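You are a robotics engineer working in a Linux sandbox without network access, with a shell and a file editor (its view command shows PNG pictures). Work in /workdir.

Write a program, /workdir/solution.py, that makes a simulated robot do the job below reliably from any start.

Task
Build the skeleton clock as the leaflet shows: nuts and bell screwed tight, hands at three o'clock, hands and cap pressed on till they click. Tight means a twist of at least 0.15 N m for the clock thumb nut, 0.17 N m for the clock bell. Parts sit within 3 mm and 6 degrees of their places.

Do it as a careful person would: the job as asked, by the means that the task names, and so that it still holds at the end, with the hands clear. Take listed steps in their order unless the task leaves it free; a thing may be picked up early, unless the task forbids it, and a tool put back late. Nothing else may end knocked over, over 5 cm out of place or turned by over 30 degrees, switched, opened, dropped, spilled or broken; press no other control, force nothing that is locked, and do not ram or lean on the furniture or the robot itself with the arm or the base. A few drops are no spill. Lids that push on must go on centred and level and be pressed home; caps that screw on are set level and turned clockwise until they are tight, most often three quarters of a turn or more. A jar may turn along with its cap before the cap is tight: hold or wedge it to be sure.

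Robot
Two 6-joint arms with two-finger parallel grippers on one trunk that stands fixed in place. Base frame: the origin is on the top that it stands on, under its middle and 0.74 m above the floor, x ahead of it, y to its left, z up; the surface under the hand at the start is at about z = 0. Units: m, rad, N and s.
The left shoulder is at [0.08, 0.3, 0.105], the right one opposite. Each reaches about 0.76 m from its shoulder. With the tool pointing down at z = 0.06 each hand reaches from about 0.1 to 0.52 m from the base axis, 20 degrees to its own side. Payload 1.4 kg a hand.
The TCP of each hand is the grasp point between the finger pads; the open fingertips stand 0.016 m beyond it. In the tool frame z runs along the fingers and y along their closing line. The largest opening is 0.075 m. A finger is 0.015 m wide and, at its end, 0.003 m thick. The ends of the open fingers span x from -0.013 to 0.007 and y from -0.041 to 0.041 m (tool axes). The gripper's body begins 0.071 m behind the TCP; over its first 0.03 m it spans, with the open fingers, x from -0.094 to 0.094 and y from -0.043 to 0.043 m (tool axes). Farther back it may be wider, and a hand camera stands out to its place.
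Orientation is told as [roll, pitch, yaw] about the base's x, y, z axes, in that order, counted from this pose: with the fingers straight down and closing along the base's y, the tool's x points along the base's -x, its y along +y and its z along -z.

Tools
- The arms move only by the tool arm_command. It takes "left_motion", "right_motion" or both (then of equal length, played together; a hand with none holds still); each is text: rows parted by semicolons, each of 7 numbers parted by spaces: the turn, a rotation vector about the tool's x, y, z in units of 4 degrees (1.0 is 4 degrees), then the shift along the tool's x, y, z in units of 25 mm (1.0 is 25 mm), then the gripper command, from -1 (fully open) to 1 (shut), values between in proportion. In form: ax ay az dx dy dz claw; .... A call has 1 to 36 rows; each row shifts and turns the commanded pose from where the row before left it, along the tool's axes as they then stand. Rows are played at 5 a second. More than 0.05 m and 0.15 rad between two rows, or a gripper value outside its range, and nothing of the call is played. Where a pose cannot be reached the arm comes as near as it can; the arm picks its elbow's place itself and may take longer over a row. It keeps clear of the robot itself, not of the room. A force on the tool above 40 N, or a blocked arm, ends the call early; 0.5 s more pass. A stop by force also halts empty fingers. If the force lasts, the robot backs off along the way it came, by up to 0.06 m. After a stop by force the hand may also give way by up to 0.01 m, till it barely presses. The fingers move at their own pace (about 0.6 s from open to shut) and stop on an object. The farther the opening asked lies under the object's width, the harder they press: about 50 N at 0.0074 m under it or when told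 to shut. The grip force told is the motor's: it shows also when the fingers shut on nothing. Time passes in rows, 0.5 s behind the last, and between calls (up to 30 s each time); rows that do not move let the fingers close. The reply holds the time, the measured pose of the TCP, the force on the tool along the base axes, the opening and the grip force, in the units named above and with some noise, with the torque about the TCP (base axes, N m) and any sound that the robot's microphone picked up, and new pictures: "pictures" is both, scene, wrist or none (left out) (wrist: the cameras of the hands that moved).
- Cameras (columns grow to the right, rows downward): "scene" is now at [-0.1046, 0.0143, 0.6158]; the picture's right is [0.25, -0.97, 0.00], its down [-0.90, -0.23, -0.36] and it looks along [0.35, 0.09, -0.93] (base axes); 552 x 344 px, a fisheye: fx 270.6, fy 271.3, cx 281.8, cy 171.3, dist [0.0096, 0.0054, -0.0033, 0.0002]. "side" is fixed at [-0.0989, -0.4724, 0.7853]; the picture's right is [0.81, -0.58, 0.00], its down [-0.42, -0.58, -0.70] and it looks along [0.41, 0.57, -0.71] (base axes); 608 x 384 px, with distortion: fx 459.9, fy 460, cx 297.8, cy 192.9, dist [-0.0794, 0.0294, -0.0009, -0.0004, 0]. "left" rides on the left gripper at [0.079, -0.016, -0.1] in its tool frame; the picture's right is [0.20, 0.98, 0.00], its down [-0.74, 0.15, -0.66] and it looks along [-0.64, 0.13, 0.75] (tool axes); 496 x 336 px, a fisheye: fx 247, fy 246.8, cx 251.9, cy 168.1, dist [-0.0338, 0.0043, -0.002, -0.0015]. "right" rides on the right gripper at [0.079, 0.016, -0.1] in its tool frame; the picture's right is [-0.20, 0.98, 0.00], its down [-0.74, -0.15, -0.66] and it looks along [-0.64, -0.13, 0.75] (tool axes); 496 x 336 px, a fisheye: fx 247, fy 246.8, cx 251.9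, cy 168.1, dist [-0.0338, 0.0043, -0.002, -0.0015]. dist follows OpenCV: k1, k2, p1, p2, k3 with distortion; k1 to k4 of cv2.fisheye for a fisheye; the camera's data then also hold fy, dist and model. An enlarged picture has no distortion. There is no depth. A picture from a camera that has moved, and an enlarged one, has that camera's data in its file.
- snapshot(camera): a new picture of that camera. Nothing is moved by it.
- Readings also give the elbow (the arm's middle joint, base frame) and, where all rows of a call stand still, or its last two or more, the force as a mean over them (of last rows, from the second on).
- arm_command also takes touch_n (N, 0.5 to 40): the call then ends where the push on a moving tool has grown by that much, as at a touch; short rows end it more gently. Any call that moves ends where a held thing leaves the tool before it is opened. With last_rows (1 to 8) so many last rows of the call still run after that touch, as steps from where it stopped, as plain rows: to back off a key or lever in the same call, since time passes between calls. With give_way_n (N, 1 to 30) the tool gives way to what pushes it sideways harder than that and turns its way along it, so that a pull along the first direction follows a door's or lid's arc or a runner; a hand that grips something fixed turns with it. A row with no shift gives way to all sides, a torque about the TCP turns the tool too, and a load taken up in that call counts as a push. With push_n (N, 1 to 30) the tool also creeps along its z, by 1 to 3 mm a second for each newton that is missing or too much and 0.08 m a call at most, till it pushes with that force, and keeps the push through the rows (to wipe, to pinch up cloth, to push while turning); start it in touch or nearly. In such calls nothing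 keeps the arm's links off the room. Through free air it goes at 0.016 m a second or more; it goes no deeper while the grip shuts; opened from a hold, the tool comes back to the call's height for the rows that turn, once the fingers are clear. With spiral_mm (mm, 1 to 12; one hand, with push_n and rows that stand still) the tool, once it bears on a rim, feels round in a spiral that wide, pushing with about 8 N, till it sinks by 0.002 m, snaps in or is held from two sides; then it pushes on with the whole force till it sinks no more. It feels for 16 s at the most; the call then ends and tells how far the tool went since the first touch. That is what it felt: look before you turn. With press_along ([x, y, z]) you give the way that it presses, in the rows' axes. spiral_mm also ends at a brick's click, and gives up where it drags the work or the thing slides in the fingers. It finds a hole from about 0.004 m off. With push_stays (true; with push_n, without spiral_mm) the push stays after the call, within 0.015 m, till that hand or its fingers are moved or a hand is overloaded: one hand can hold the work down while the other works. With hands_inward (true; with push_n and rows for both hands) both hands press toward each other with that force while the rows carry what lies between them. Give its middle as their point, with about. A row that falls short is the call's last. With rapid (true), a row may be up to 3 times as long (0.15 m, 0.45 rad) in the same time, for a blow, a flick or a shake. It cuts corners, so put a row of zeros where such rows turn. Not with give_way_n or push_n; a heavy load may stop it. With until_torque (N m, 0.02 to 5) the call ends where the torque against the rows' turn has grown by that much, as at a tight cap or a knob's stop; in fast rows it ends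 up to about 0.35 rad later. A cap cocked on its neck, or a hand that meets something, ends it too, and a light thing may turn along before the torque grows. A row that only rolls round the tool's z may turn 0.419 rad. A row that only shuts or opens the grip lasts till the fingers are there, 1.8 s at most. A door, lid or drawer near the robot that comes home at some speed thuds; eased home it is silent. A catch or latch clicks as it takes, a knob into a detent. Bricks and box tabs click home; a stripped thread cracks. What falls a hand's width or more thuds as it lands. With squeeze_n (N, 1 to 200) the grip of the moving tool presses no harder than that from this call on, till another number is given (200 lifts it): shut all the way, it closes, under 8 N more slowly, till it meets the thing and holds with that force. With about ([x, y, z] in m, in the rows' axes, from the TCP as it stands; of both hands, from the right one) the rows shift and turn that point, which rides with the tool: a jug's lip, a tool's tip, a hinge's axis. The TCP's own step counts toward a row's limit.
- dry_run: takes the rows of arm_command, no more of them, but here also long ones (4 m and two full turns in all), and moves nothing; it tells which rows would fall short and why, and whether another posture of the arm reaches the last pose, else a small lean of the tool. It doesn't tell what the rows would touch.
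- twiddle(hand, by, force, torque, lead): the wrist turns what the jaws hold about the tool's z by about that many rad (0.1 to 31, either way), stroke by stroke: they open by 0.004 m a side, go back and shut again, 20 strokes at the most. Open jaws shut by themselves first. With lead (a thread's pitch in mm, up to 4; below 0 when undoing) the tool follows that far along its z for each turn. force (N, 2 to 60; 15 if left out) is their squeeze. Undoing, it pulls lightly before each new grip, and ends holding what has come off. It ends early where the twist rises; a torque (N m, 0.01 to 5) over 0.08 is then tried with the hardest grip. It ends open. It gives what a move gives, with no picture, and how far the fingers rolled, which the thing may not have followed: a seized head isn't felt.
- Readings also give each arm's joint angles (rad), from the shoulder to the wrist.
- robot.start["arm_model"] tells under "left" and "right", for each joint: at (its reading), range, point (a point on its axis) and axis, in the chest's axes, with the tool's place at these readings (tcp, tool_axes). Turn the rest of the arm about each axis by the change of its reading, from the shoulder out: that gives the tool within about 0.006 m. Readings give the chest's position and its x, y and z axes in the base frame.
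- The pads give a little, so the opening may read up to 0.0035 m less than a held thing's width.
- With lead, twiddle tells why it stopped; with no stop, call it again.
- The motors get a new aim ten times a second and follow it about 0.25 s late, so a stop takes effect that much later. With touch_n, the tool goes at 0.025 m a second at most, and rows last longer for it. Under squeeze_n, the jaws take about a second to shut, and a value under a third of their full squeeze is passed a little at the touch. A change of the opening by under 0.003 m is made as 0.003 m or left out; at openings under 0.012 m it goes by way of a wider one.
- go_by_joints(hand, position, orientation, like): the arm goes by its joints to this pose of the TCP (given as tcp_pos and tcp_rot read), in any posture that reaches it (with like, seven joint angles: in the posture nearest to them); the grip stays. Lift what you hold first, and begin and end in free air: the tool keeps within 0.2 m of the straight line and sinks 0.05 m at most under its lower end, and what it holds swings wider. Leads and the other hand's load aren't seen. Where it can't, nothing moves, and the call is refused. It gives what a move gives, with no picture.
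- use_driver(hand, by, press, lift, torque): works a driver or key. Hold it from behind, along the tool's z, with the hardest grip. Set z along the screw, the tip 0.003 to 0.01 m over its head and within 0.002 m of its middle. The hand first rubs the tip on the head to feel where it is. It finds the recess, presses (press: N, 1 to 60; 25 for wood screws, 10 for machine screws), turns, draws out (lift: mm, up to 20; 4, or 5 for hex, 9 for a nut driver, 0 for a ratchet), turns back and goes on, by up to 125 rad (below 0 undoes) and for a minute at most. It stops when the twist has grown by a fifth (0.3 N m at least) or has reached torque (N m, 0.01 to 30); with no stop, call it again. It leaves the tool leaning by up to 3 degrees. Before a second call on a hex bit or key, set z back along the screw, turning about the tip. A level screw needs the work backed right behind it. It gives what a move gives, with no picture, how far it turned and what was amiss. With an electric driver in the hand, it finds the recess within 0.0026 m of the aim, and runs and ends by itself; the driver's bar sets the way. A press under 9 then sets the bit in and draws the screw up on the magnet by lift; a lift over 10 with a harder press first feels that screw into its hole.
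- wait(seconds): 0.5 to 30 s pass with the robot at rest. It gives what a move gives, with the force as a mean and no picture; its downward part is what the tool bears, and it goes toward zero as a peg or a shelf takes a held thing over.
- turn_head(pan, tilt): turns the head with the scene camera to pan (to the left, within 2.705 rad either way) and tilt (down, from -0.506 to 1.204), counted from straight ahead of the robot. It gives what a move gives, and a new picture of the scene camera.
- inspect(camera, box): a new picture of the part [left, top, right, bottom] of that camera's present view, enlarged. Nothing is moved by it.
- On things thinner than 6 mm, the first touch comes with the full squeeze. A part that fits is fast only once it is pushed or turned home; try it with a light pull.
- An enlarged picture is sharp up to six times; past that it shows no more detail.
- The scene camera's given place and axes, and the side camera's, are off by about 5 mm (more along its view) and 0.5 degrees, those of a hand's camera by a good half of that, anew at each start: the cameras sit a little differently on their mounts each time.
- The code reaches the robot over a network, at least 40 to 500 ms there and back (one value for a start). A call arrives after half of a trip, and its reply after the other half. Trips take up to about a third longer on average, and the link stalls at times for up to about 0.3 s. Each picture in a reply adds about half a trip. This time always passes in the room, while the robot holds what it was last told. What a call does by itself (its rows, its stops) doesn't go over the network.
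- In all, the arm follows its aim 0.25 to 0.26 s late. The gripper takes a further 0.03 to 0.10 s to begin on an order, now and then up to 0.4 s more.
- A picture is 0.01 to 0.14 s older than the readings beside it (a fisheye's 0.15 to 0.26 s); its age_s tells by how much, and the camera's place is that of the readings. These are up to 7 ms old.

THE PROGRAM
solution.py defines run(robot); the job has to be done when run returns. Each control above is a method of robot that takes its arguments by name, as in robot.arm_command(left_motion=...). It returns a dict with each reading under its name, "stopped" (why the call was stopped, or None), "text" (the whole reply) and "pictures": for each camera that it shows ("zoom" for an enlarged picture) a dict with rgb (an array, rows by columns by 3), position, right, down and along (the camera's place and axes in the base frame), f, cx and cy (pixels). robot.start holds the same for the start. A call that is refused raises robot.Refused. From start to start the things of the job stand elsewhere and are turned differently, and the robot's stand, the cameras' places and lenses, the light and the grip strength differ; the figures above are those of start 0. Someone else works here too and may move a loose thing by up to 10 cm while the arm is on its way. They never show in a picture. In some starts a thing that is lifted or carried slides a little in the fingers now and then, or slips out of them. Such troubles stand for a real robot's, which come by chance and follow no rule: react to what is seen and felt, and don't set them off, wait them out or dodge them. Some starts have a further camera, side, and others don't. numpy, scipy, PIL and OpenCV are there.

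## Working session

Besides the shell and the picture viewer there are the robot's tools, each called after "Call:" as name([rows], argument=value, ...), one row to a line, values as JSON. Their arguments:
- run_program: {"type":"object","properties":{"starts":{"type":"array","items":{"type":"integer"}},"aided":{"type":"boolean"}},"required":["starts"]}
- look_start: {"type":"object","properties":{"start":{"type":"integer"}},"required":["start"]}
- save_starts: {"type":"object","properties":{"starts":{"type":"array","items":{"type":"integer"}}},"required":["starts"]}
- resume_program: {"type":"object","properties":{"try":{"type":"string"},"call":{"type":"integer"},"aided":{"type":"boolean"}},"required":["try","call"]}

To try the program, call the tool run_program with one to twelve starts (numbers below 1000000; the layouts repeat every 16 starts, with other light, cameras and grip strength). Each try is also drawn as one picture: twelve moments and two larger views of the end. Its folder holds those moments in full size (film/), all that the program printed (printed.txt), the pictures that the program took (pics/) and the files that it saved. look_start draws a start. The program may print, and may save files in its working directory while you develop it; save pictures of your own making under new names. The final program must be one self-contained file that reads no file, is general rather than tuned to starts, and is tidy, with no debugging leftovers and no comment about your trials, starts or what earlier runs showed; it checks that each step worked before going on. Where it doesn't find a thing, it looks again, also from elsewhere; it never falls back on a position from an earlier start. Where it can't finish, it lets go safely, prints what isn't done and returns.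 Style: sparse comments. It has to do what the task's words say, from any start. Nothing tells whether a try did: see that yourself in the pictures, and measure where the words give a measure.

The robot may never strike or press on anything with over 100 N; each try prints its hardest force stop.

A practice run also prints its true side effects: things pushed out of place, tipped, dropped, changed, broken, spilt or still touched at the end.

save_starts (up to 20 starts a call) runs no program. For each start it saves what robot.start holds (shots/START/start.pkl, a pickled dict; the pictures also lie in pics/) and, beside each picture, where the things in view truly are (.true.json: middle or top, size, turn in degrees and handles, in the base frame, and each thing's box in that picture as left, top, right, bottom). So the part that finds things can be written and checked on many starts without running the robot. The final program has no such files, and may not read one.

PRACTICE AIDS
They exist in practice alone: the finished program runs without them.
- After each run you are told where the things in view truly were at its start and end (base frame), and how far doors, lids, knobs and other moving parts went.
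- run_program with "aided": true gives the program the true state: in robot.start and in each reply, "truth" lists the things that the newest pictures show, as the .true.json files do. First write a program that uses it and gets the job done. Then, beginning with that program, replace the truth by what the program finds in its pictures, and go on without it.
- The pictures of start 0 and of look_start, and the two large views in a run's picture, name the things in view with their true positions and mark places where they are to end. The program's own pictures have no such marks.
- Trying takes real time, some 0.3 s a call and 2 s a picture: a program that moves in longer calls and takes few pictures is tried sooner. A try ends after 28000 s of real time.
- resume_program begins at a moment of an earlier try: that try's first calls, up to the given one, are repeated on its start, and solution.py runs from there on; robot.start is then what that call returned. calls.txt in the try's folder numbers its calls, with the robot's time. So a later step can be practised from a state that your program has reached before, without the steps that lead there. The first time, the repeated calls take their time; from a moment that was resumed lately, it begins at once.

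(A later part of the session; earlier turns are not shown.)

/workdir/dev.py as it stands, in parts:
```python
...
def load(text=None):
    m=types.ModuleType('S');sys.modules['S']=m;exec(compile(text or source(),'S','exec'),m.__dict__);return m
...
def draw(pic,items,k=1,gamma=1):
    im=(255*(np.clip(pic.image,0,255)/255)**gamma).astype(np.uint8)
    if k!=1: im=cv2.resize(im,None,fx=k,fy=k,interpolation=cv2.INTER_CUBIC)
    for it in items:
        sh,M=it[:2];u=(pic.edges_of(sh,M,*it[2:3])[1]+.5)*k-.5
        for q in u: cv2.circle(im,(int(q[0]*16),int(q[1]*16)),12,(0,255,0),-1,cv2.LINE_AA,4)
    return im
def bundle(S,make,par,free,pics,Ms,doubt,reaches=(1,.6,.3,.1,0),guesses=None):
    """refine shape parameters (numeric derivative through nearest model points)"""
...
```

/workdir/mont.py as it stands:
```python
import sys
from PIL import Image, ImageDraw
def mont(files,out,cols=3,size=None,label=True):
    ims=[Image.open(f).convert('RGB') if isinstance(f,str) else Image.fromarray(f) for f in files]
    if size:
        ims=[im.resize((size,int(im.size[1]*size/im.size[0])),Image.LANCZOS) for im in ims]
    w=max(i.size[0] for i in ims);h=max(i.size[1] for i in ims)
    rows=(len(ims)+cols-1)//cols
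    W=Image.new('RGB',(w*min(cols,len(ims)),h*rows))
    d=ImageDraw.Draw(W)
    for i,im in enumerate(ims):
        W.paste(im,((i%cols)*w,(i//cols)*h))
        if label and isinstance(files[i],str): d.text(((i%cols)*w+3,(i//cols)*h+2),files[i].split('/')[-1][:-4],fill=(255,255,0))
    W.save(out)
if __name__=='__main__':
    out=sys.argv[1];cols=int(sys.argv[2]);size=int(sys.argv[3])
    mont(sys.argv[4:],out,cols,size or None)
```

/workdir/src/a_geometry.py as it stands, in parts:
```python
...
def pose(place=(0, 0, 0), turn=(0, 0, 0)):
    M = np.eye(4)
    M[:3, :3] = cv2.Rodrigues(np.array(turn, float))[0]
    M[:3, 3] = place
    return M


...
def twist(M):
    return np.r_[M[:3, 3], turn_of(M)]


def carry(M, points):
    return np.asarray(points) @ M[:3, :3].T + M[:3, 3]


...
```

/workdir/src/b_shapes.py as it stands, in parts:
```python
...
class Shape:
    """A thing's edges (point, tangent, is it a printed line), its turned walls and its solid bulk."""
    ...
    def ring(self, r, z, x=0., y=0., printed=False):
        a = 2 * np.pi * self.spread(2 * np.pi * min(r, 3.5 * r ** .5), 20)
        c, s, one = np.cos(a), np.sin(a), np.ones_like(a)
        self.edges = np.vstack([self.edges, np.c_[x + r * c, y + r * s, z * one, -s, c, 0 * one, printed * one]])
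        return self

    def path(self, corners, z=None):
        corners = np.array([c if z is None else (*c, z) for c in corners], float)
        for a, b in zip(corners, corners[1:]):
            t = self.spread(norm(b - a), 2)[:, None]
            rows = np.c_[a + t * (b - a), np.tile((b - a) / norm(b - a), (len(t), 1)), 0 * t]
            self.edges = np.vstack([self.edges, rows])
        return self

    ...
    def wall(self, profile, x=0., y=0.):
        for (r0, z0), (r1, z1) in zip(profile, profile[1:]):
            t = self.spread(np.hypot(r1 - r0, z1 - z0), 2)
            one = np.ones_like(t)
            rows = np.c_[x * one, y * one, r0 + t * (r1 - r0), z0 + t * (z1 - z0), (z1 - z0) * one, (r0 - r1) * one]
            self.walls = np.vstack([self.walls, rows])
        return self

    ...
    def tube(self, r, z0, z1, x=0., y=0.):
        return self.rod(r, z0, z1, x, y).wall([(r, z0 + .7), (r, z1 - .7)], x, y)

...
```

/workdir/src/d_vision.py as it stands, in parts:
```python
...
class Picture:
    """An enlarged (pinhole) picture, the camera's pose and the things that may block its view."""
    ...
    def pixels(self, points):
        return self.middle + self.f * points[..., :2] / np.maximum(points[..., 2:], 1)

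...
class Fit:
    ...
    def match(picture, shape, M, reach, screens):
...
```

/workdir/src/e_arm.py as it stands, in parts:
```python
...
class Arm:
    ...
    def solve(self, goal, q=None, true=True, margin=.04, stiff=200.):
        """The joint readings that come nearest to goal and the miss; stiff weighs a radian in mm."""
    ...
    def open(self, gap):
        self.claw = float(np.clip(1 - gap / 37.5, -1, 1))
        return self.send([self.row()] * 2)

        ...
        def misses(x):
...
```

View /workdir/v/a.png

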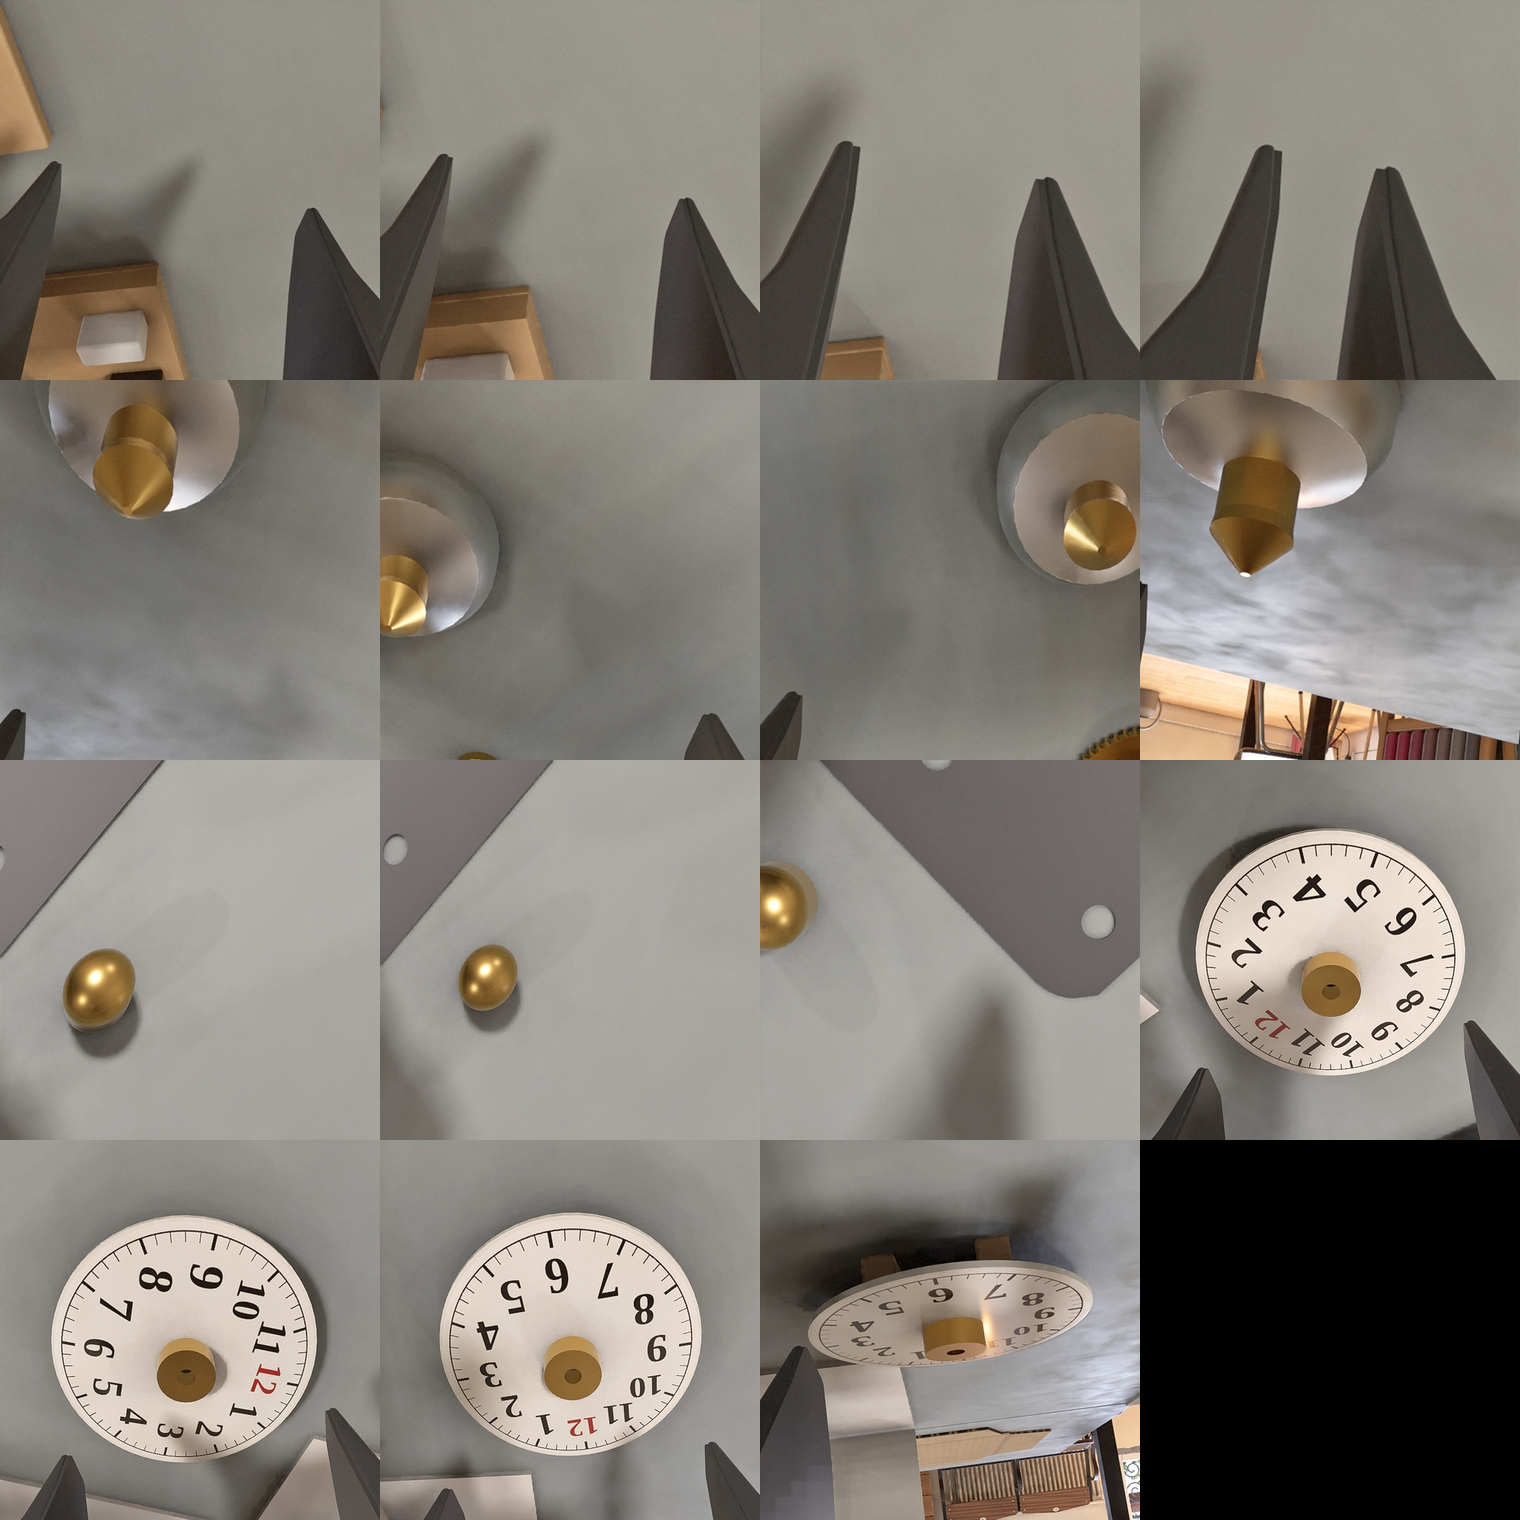

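```bash
cd /workdir; python3 - <<'E'
import pickle,numpy as np,cv2
from mont import mont
log=pickle.load(open('runs/011_start0/log.pkl','rb'))
g=lambda im:(255*(im/255.)**0.7).astype(np.uint8)
c=[e['shot']['rgb'] for e in log if e['tag']=='cap']
l2=pickle.load(open('runs/010_start0/log.pkl','rb'))
up=lambda im:cv2.resize(g(im),(480,480),interpolation=cv2.INTER_CUBIC)
mont([up(c[0][220:400,40:220]),up(c[1][200:380,50:230]),up(c[2][100:280,0:180]),up(l2[0]['pic']['rgb'][60:160,0:100])],'v/a.png',4)
E
```

```text
(no output)
```

View /workdir/v/a.png

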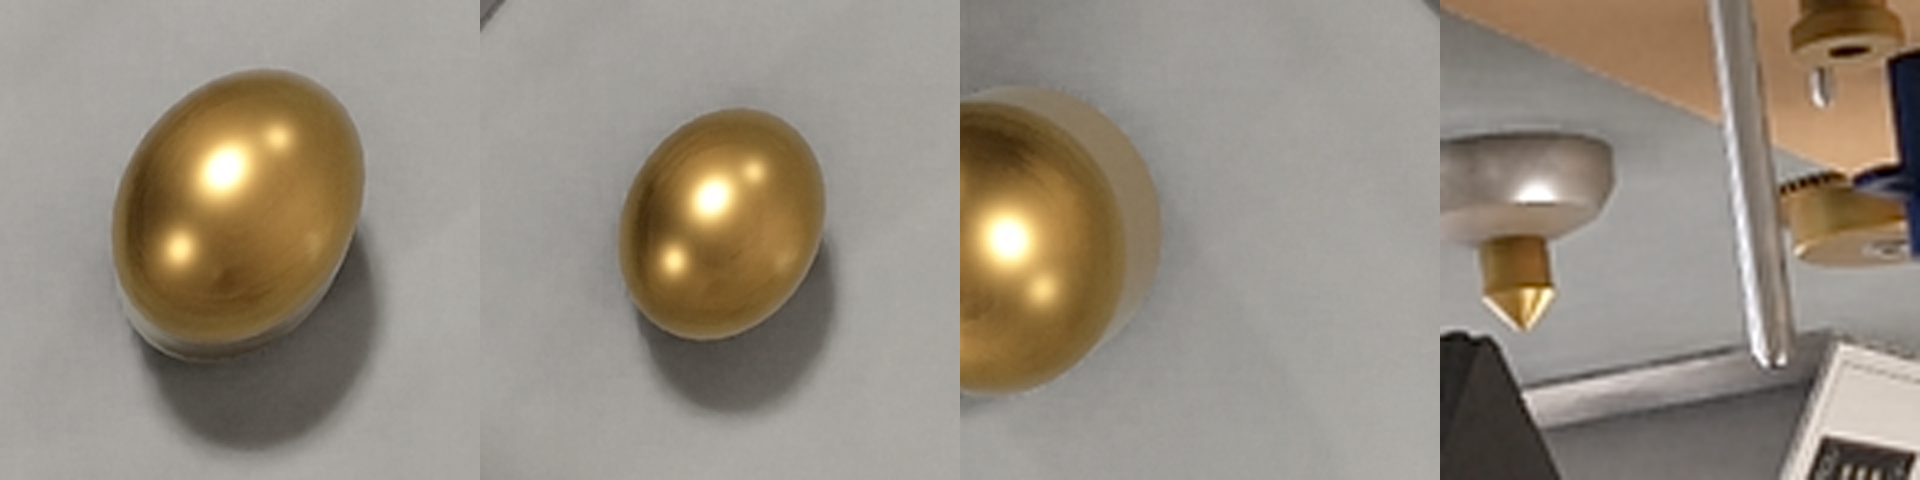

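```bash
cd /workdir; cat > g4.py <<'E'
from dev import *
from mont import mont
S=load()
log=pickle.load(open('runs/011_start0/log.pkl','rb'))
def pics(tag,L=log): return [S.Picture(e['shot'],e['camera']) for e in L if e['tag']==tag]
def ray(p,u,M=np.eye(4)):
    V=S.inv(M)@p.camera;d=V[:3,:3]@np.r_[(np.array(u)-p.middle)/p.f,1];return V[:3,3],d/S.norm(d)
def back(p,u,val,axis=2,M=np.eye(4)):
    o,d=ray(p,u,M);return o+d*(val-o[axis])/d[axis]
def tri(ps,us):
    A=np.zeros((3,3));b=np.zeros(3)
    for p,u in zip(ps,us):
        o,d=ray(p,u);P=np.eye(3)-np.outer(d,d);A+=P;b+=P@o
    return np.linalg.solve(A,b)
k=496/380
if __name__=='__main__':
  ps=pics('bell');us=np.array([(129,133),(10,245),(341,169),(105,194)])*k;tip=tri(ps,us);print(tip)
  def bell(q):
    s=S.Shape(.8).ring(q['R'],0).wall([(q['R'],0),(q['R1'],q['z1']),(q['R2'],q['z2']-.5)]).ring(q['R2'],q['z2']).rod(q['R1']-.3,0,q['z1']).rod(q['R2']-.2,0,q['z2'])
    return s.ring(q['rk'],q['z3']).tube(q['rk'],q['z3'],q['z4']).ring(q['rf'],q['z5']).rod(q['rf']-.3,q['z5']-1,q['z5']+.2).rod(5,q['z5'],q['z5']+3).wall([(q['rf'],q['z5']),(q['rt'],q['h'])]).ring(q['rt'],q['h'])
  h=tip[2];Ms=[S.at(*(back(p,u,h)-[0,0,h])) for p,u in zip(ps,us)]
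  p=ps[3];M=Ms[3];o=S.carry(S.inv(M),p.camera[:3,3]);M2=M@S.at(0,0,0,np.arctan2(o[1],o[0]))
  print(np.array([back(p,np.array(u)*k,0,0,M2) for u in [(69,153),(155,162),(75,135),(158,148),(84,84),(159,92),(22,50),(227,98),(258,20)]]))
  if len(sys.argv)>1:
    par=eval(sys.argv[1]);par['h']=h
    par,Ms=bundle(S,bell,par,[k for k in par if k not in('z1','z4')],ps,Ms,[1,1,.7,.005,.005,1e-4],(2,1.5,1,.6,.3,.1,0));print([S.twist(M) for M in Ms])
    mont([draw(p,[(bell(par),M)],1,.7) for p,M in zip(ps,Ms)],'v/a.png',4)
E
python3 g4.py
```

```text
[473.4  424.37  39.51]
[[  0.     8.1   32.58]
 [  0.    -8.7   30.84]
 [  0.     7.57  28.61]
 [  0.    -8.88  27.75]
 [  0.     7.55  17.46]
 [  0.    -7.4   15.64]
 [  0.    20.48  13.12]
 [  0.   -21.45  13.65]
 [  0.   -25.93  -5.88]]
```

```bash
cd /workdir; python3 g4.py "dict(R=25,R1=24.5,z1=7,R2=21,z2=13.4,rk=7.6,z3=18,z4=28,rf=8.3,z5=31,rt=1)" | tail -2
```

```text
{'R': (26.25, 0.07), 'R1': (25.7, 0.08), 'R2': (21.09, 0.05), 'z2': (14.15, 0.13), 'rk': (8.05, 0.03), 'z3': (19.13, 0.13), 'rf': (8.52, 0.02), 'z5': (32.18, 0.13), 'rt': (0.98, 0.03), 'h': (40.24, 0.14)} [0.82 0.75 0.87 0.82]
[array([473.25, 425.05,  -0.81,   0.01,  -0.  ,   0.  ]), array([473.18, 423.21,   1.83,   0.  ,   0.01,  -0.  ]), array([472.47, 427.42,   0.44,   0.01,   0.01,   0.  ]), array([470.21, 421.75,  -1.67,   0.  ,   0.01,  -0.  ])]
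```

View /workdir/v/a.png

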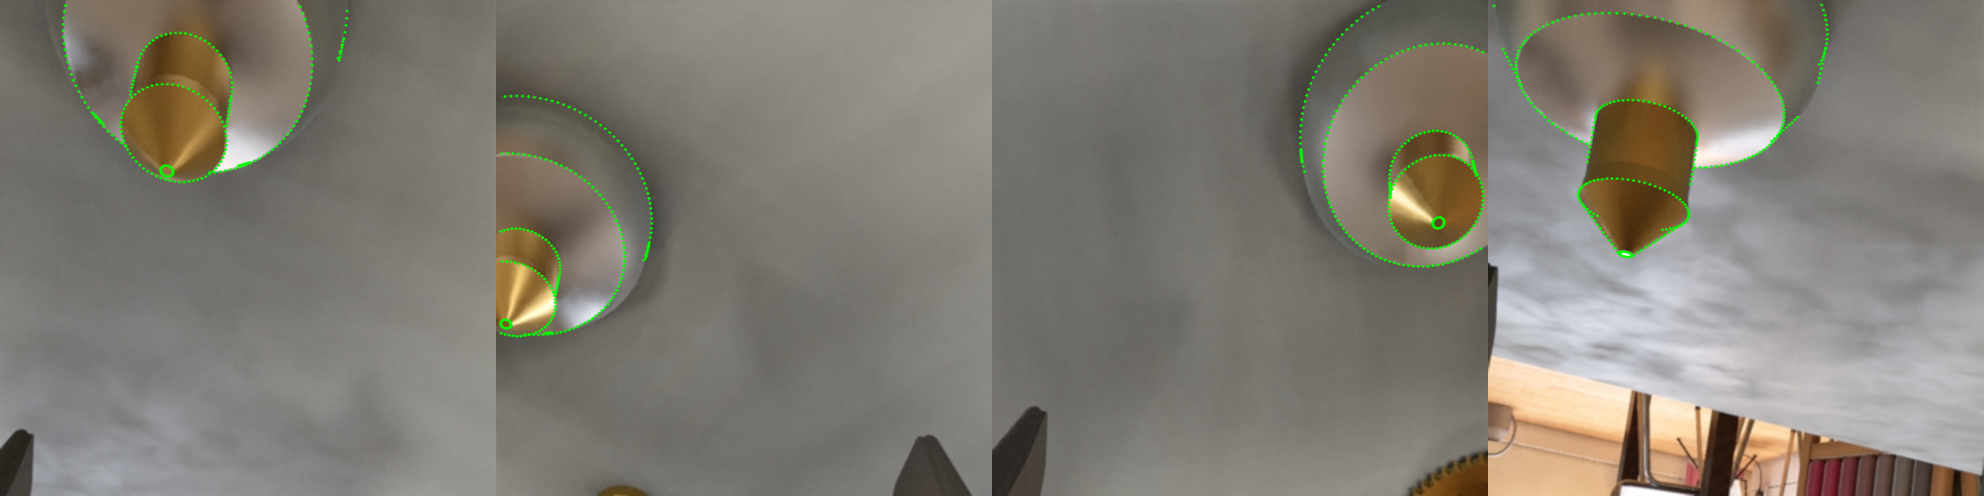

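```bash
cd /workdir; cat > g5.py <<'E'
from g4 import *
ps=pics('dial');us=np.array([(191,231),(185,236),(193,236),(196,212)])*k
def dial(q,ticks=True):
    s=S.Shape(1.).ring(q['rb'],17).ring(q['rh'],17).ring(q['rh'],q['z']).tube(q['rh'],q['z'],17).ring(48,q['z']).ring(q['Rl'],q['z'],printed=True).rod(48,q['z']-2,q['z'])
    return s
par=dict(rb=2.85,rh=10.4,z=8,Rl=44.4)
Ms=[S.at(*(back(p,u,25)-[0,0,17])) for p,u in zip(ps,us)]
Ms=[S.Fit(dial(par),M,[p],[5,5,5,.05,.05,.001],3).pose for p,M in zip(ps,Ms)]
par,Ms=bundle(S,dial,par,list(par),ps,Ms,[4,4,4,.05,.05,1e-4],(1,.6,.3,.1,0));print([S.twist(M) for M in Ms])
X,Y=np.meshgrid(np.arange(50,-50,-.2),np.arange(50,-50,-.2),indexing='ij');ims=[]
for p,M in list(zip(ps,Ms))[2:3]:
    u=p.pixels(S.carry(S.inv(p.camera)@M,np.dstack([X,Y,0*X+par['z']]))).astype(np.float32);ims.append(cv2.remap(p.image,u,None,cv2.INTER_LINEAR).astype(np.uint8))
ims+=[draw(p,[(dial(par),M)]) for p,M in list(zip(ps,Ms))[2:]]
print(np.array([back(ps[3],np.array(u)*k,z,2,Ms[3]) for u in[(101,118),(133,116),(217,100),(249,97)] for z in(6,)]))
# fingers
F=[e for e in log if e['tag'].startswith('fing')]
for e in F:
    p=S.Picture(e['shot'],e['eye']);print(e['tag'],e['gap'],p.f)
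e=F[3];p=S.Picture(e['shot'],e['eye'])
print(np.array([back(p,np.array(u)*k,6,0) for u in[(128,145),(142,151),(120,153),(58,286),(0,356),(138,270),(125,378),(250,167),(236,170),(260,177),(315,322),(360,378)]]))
mont(ims+[(255*(F[3]['shot']['rgb']/255)**.6).astype(np.uint8)],'v/a.png',4)
E
python3 g5.py
```

```text
{'rb': (3.13, 0.04), 'rh': (10.45, 0.02), 'z': (8.1, 0.04), 'Rl': (44.44, 0.02)} [0.94 0.91 0.93 0.49]
[array([ 438.63, -240.87,    5.61,   -0.02,    0.03,    0.  ]), array([ 437.97, -238.85,    5.65,   -0.02,    0.02,   -0.  ]), array([ 437.6 , -238.49,    5.17,   -0.01,    0.02,   -0.  ]), array([ 425.62, -240.08,    5.04,   -0.02,    0.03,    0.  ])]
[[-51.51 -21.97   6.  ]
 [-50.71 -14.53   6.  ]
 [-54.38   5.34   6.  ]
 [-54.13  12.96   6.  ]]
fingleft 75.0 597.7
fingleft 50.0 826.5
fingleft 23.900000000000002 1333.3
fingleft 12.0 1436.8
fingright 75.0 589.1
fingright 50.0 812.4
fingright 23.900000000000002 1302.6
fingright 12.0 1436.8
[[  6.    -7.76  13.49]
 [  6.    -5.99  12.7 ]
 [  6.    -8.66  11.41]
 [  6.   -13.88 -15.16]
 [  6.   -18.36 -26.58]
 [  6.    -5.71 -10.47]
 [  6.    -6.42 -27.05]
 [  6.     7.67  13.38]
 [  6.     5.83  12.15]
 [  6.     8.86  11.53]
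 [  6.    13.52 -14.42]
 [  6.    17.56 -22.06]]
```

View /workdir/v/a.png

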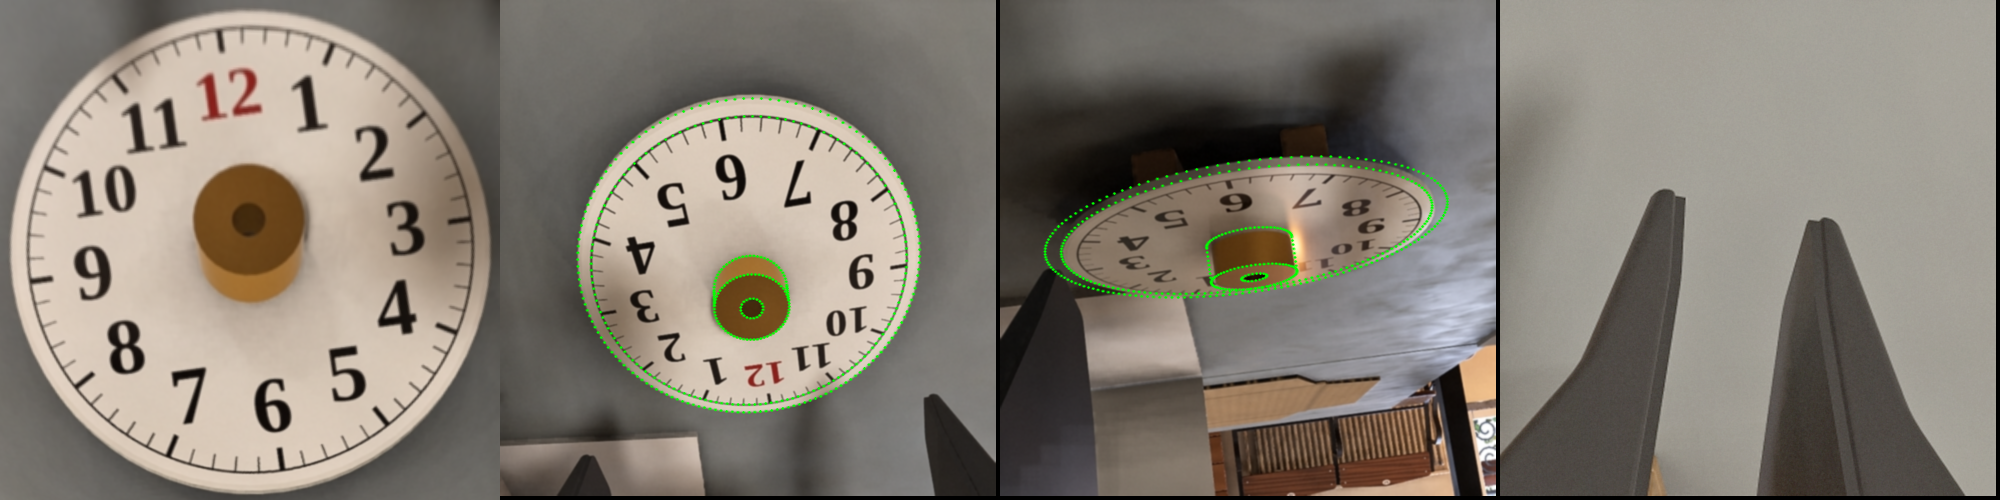

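```bash
cd /workdir; cat > g6.py <<'E'
from g4 import *
from scipy.optimize import least_squares
F=[e for e in log if e['tag'].startswith('fing')]
def fing(q,g):
    s=S.Shape(.6)
    for k in(1,-1):
        h=g/2
        s.path([(q['xo'],k*(h+q['t0']),q['z0']-2),(q['xo'],k*(h+q['t1']),q['z1']+1.5)]).path([(q['xo'],k*(h+q['t1']+.5),q['z1']-1.5),(q['xo'],k*(h+q['t2']),q['z1']-10)])
        s.path([(q['xp'],k*(h+.2),q['zp']),(q['xp'],k*(h+.9),q['zp'])]).path([(q['xo'],k*(h+1.2),q['z0']),(q['xo'],k*(h+2.2),q['z0'])])
        if k*q['side']>0 and g<30: s.path([(q['xp'],k*(h+q['yp']),q['zp']-.5),(q['xp'],k*(h+q['yp']),-15)])
        else: s.path([(q['xp']-1,k*(h+q['yp']),q['zp']),(q['xb'],k*(h+q['yp']),q['zp'])])
    return s
par=dict(xo=6,t0=2.9,z0=13.4,t1=7.7,z1=-14.8,t2=11.8,xp=6,zp=12.5,yp=0,xb=-2)
free=[k for k in par if k!='xb']
def solve(F,side,par,free,D0):
  ps=[S.Picture(e['shot'],e['eye']) for e in F];D=D0
  for reach in(1.5,1,.6,.3,.1,0):
    obs=[]
    for p,e in zip(ps,F):
        sh=fing({**par,'side':side},e['gap']);f=S.Fit.match(p,sh,D,reach,());P=sh.edges[:,:3]
        obs.append((f,np.array([np.argmin(S.norm(P-a,axis=1)) for a in f[1]])))
    n0=[len(fing({**par,'side':side},e['gap']).edges) for e in F]
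    def res(x):
        q={**par,**{k:par[k]+x[i] for i,k in enumerate(free)},'side':side};M=D@S.pose(x[-6:-3],x[-3:]/100);r=[]
        for (f,ix),e in zip(obs,F):
            P=fing(q,e['gap']).edges[:,:3];P=P[np.minimum(ix,len(P)-1)];_,mi,cl,sk=S.Fit.misses(M,f[0],P,*f[2:]);r.append(mi/sk*cl)
        return np.concatenate(r+[S.twist(M)/([.01,3,.01,.01,.003,.01] if free else [3,3,3,.005,.005,.005]),x[:-6]*.05])
    s=least_squares(res,np.zeros(len(free)+6),loss='cauchy',max_nfev=10,diff_step=None);x=s.x
    par={**par,**{k:par[k]+x[i] for i,k in enumerate(free)}};D=D@S.pose(x[-6:-3],x[-3:]/100)
  print({k:round(float(v),2) for k,v in par.items()},S.twist(D)*[1,1,1,57,57,57],np.median(abs(s.fun)))
  return par,D,[draw(p,[(fing({**par,'side':side},e['gap']),D)],1,.7) for p,e in zip(ps,F)]
S.Shape.spread=lambda s,length,least:(np.arange(4 if length<3 else 12 if length<18 else 24)+.5)/(4 if length<3 else 12 if length<18 else 24)
par,D,ims=solve(F[:4],-1,par,free,np.eye(4))
p2,D2,im2=solve(F[4:],1,par,[],np.eye(4))
mont(ims[::3]+im2[::3],'v/a.png',4)
E
python3 g6.py
```

```text
{'xo': 5.51, 't0': 3.26, 'z0': 14.28, 't1': 7.16, 'z1': -11.39, 't2': 11.06, 'xp': 5.39, 'zp': 13.65, 'yp': -0.01, 'xb': -2.0} [ 0.    0.01  0.    0.15 -0.1   0.27] 0.14393811102198675
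{'xo': 5.51, 't0': 3.26, 'z0': 14.28, 't1': 7.16, 'z1': -11.39, 't2': 11.06, 'xp': 5.39, 'zp': 13.65, 'yp': -0.01, 'xb': -2.0} [ 1.06 -0.04  1.06 -0.2   0.03  0.06] 0.16196559712234476
```

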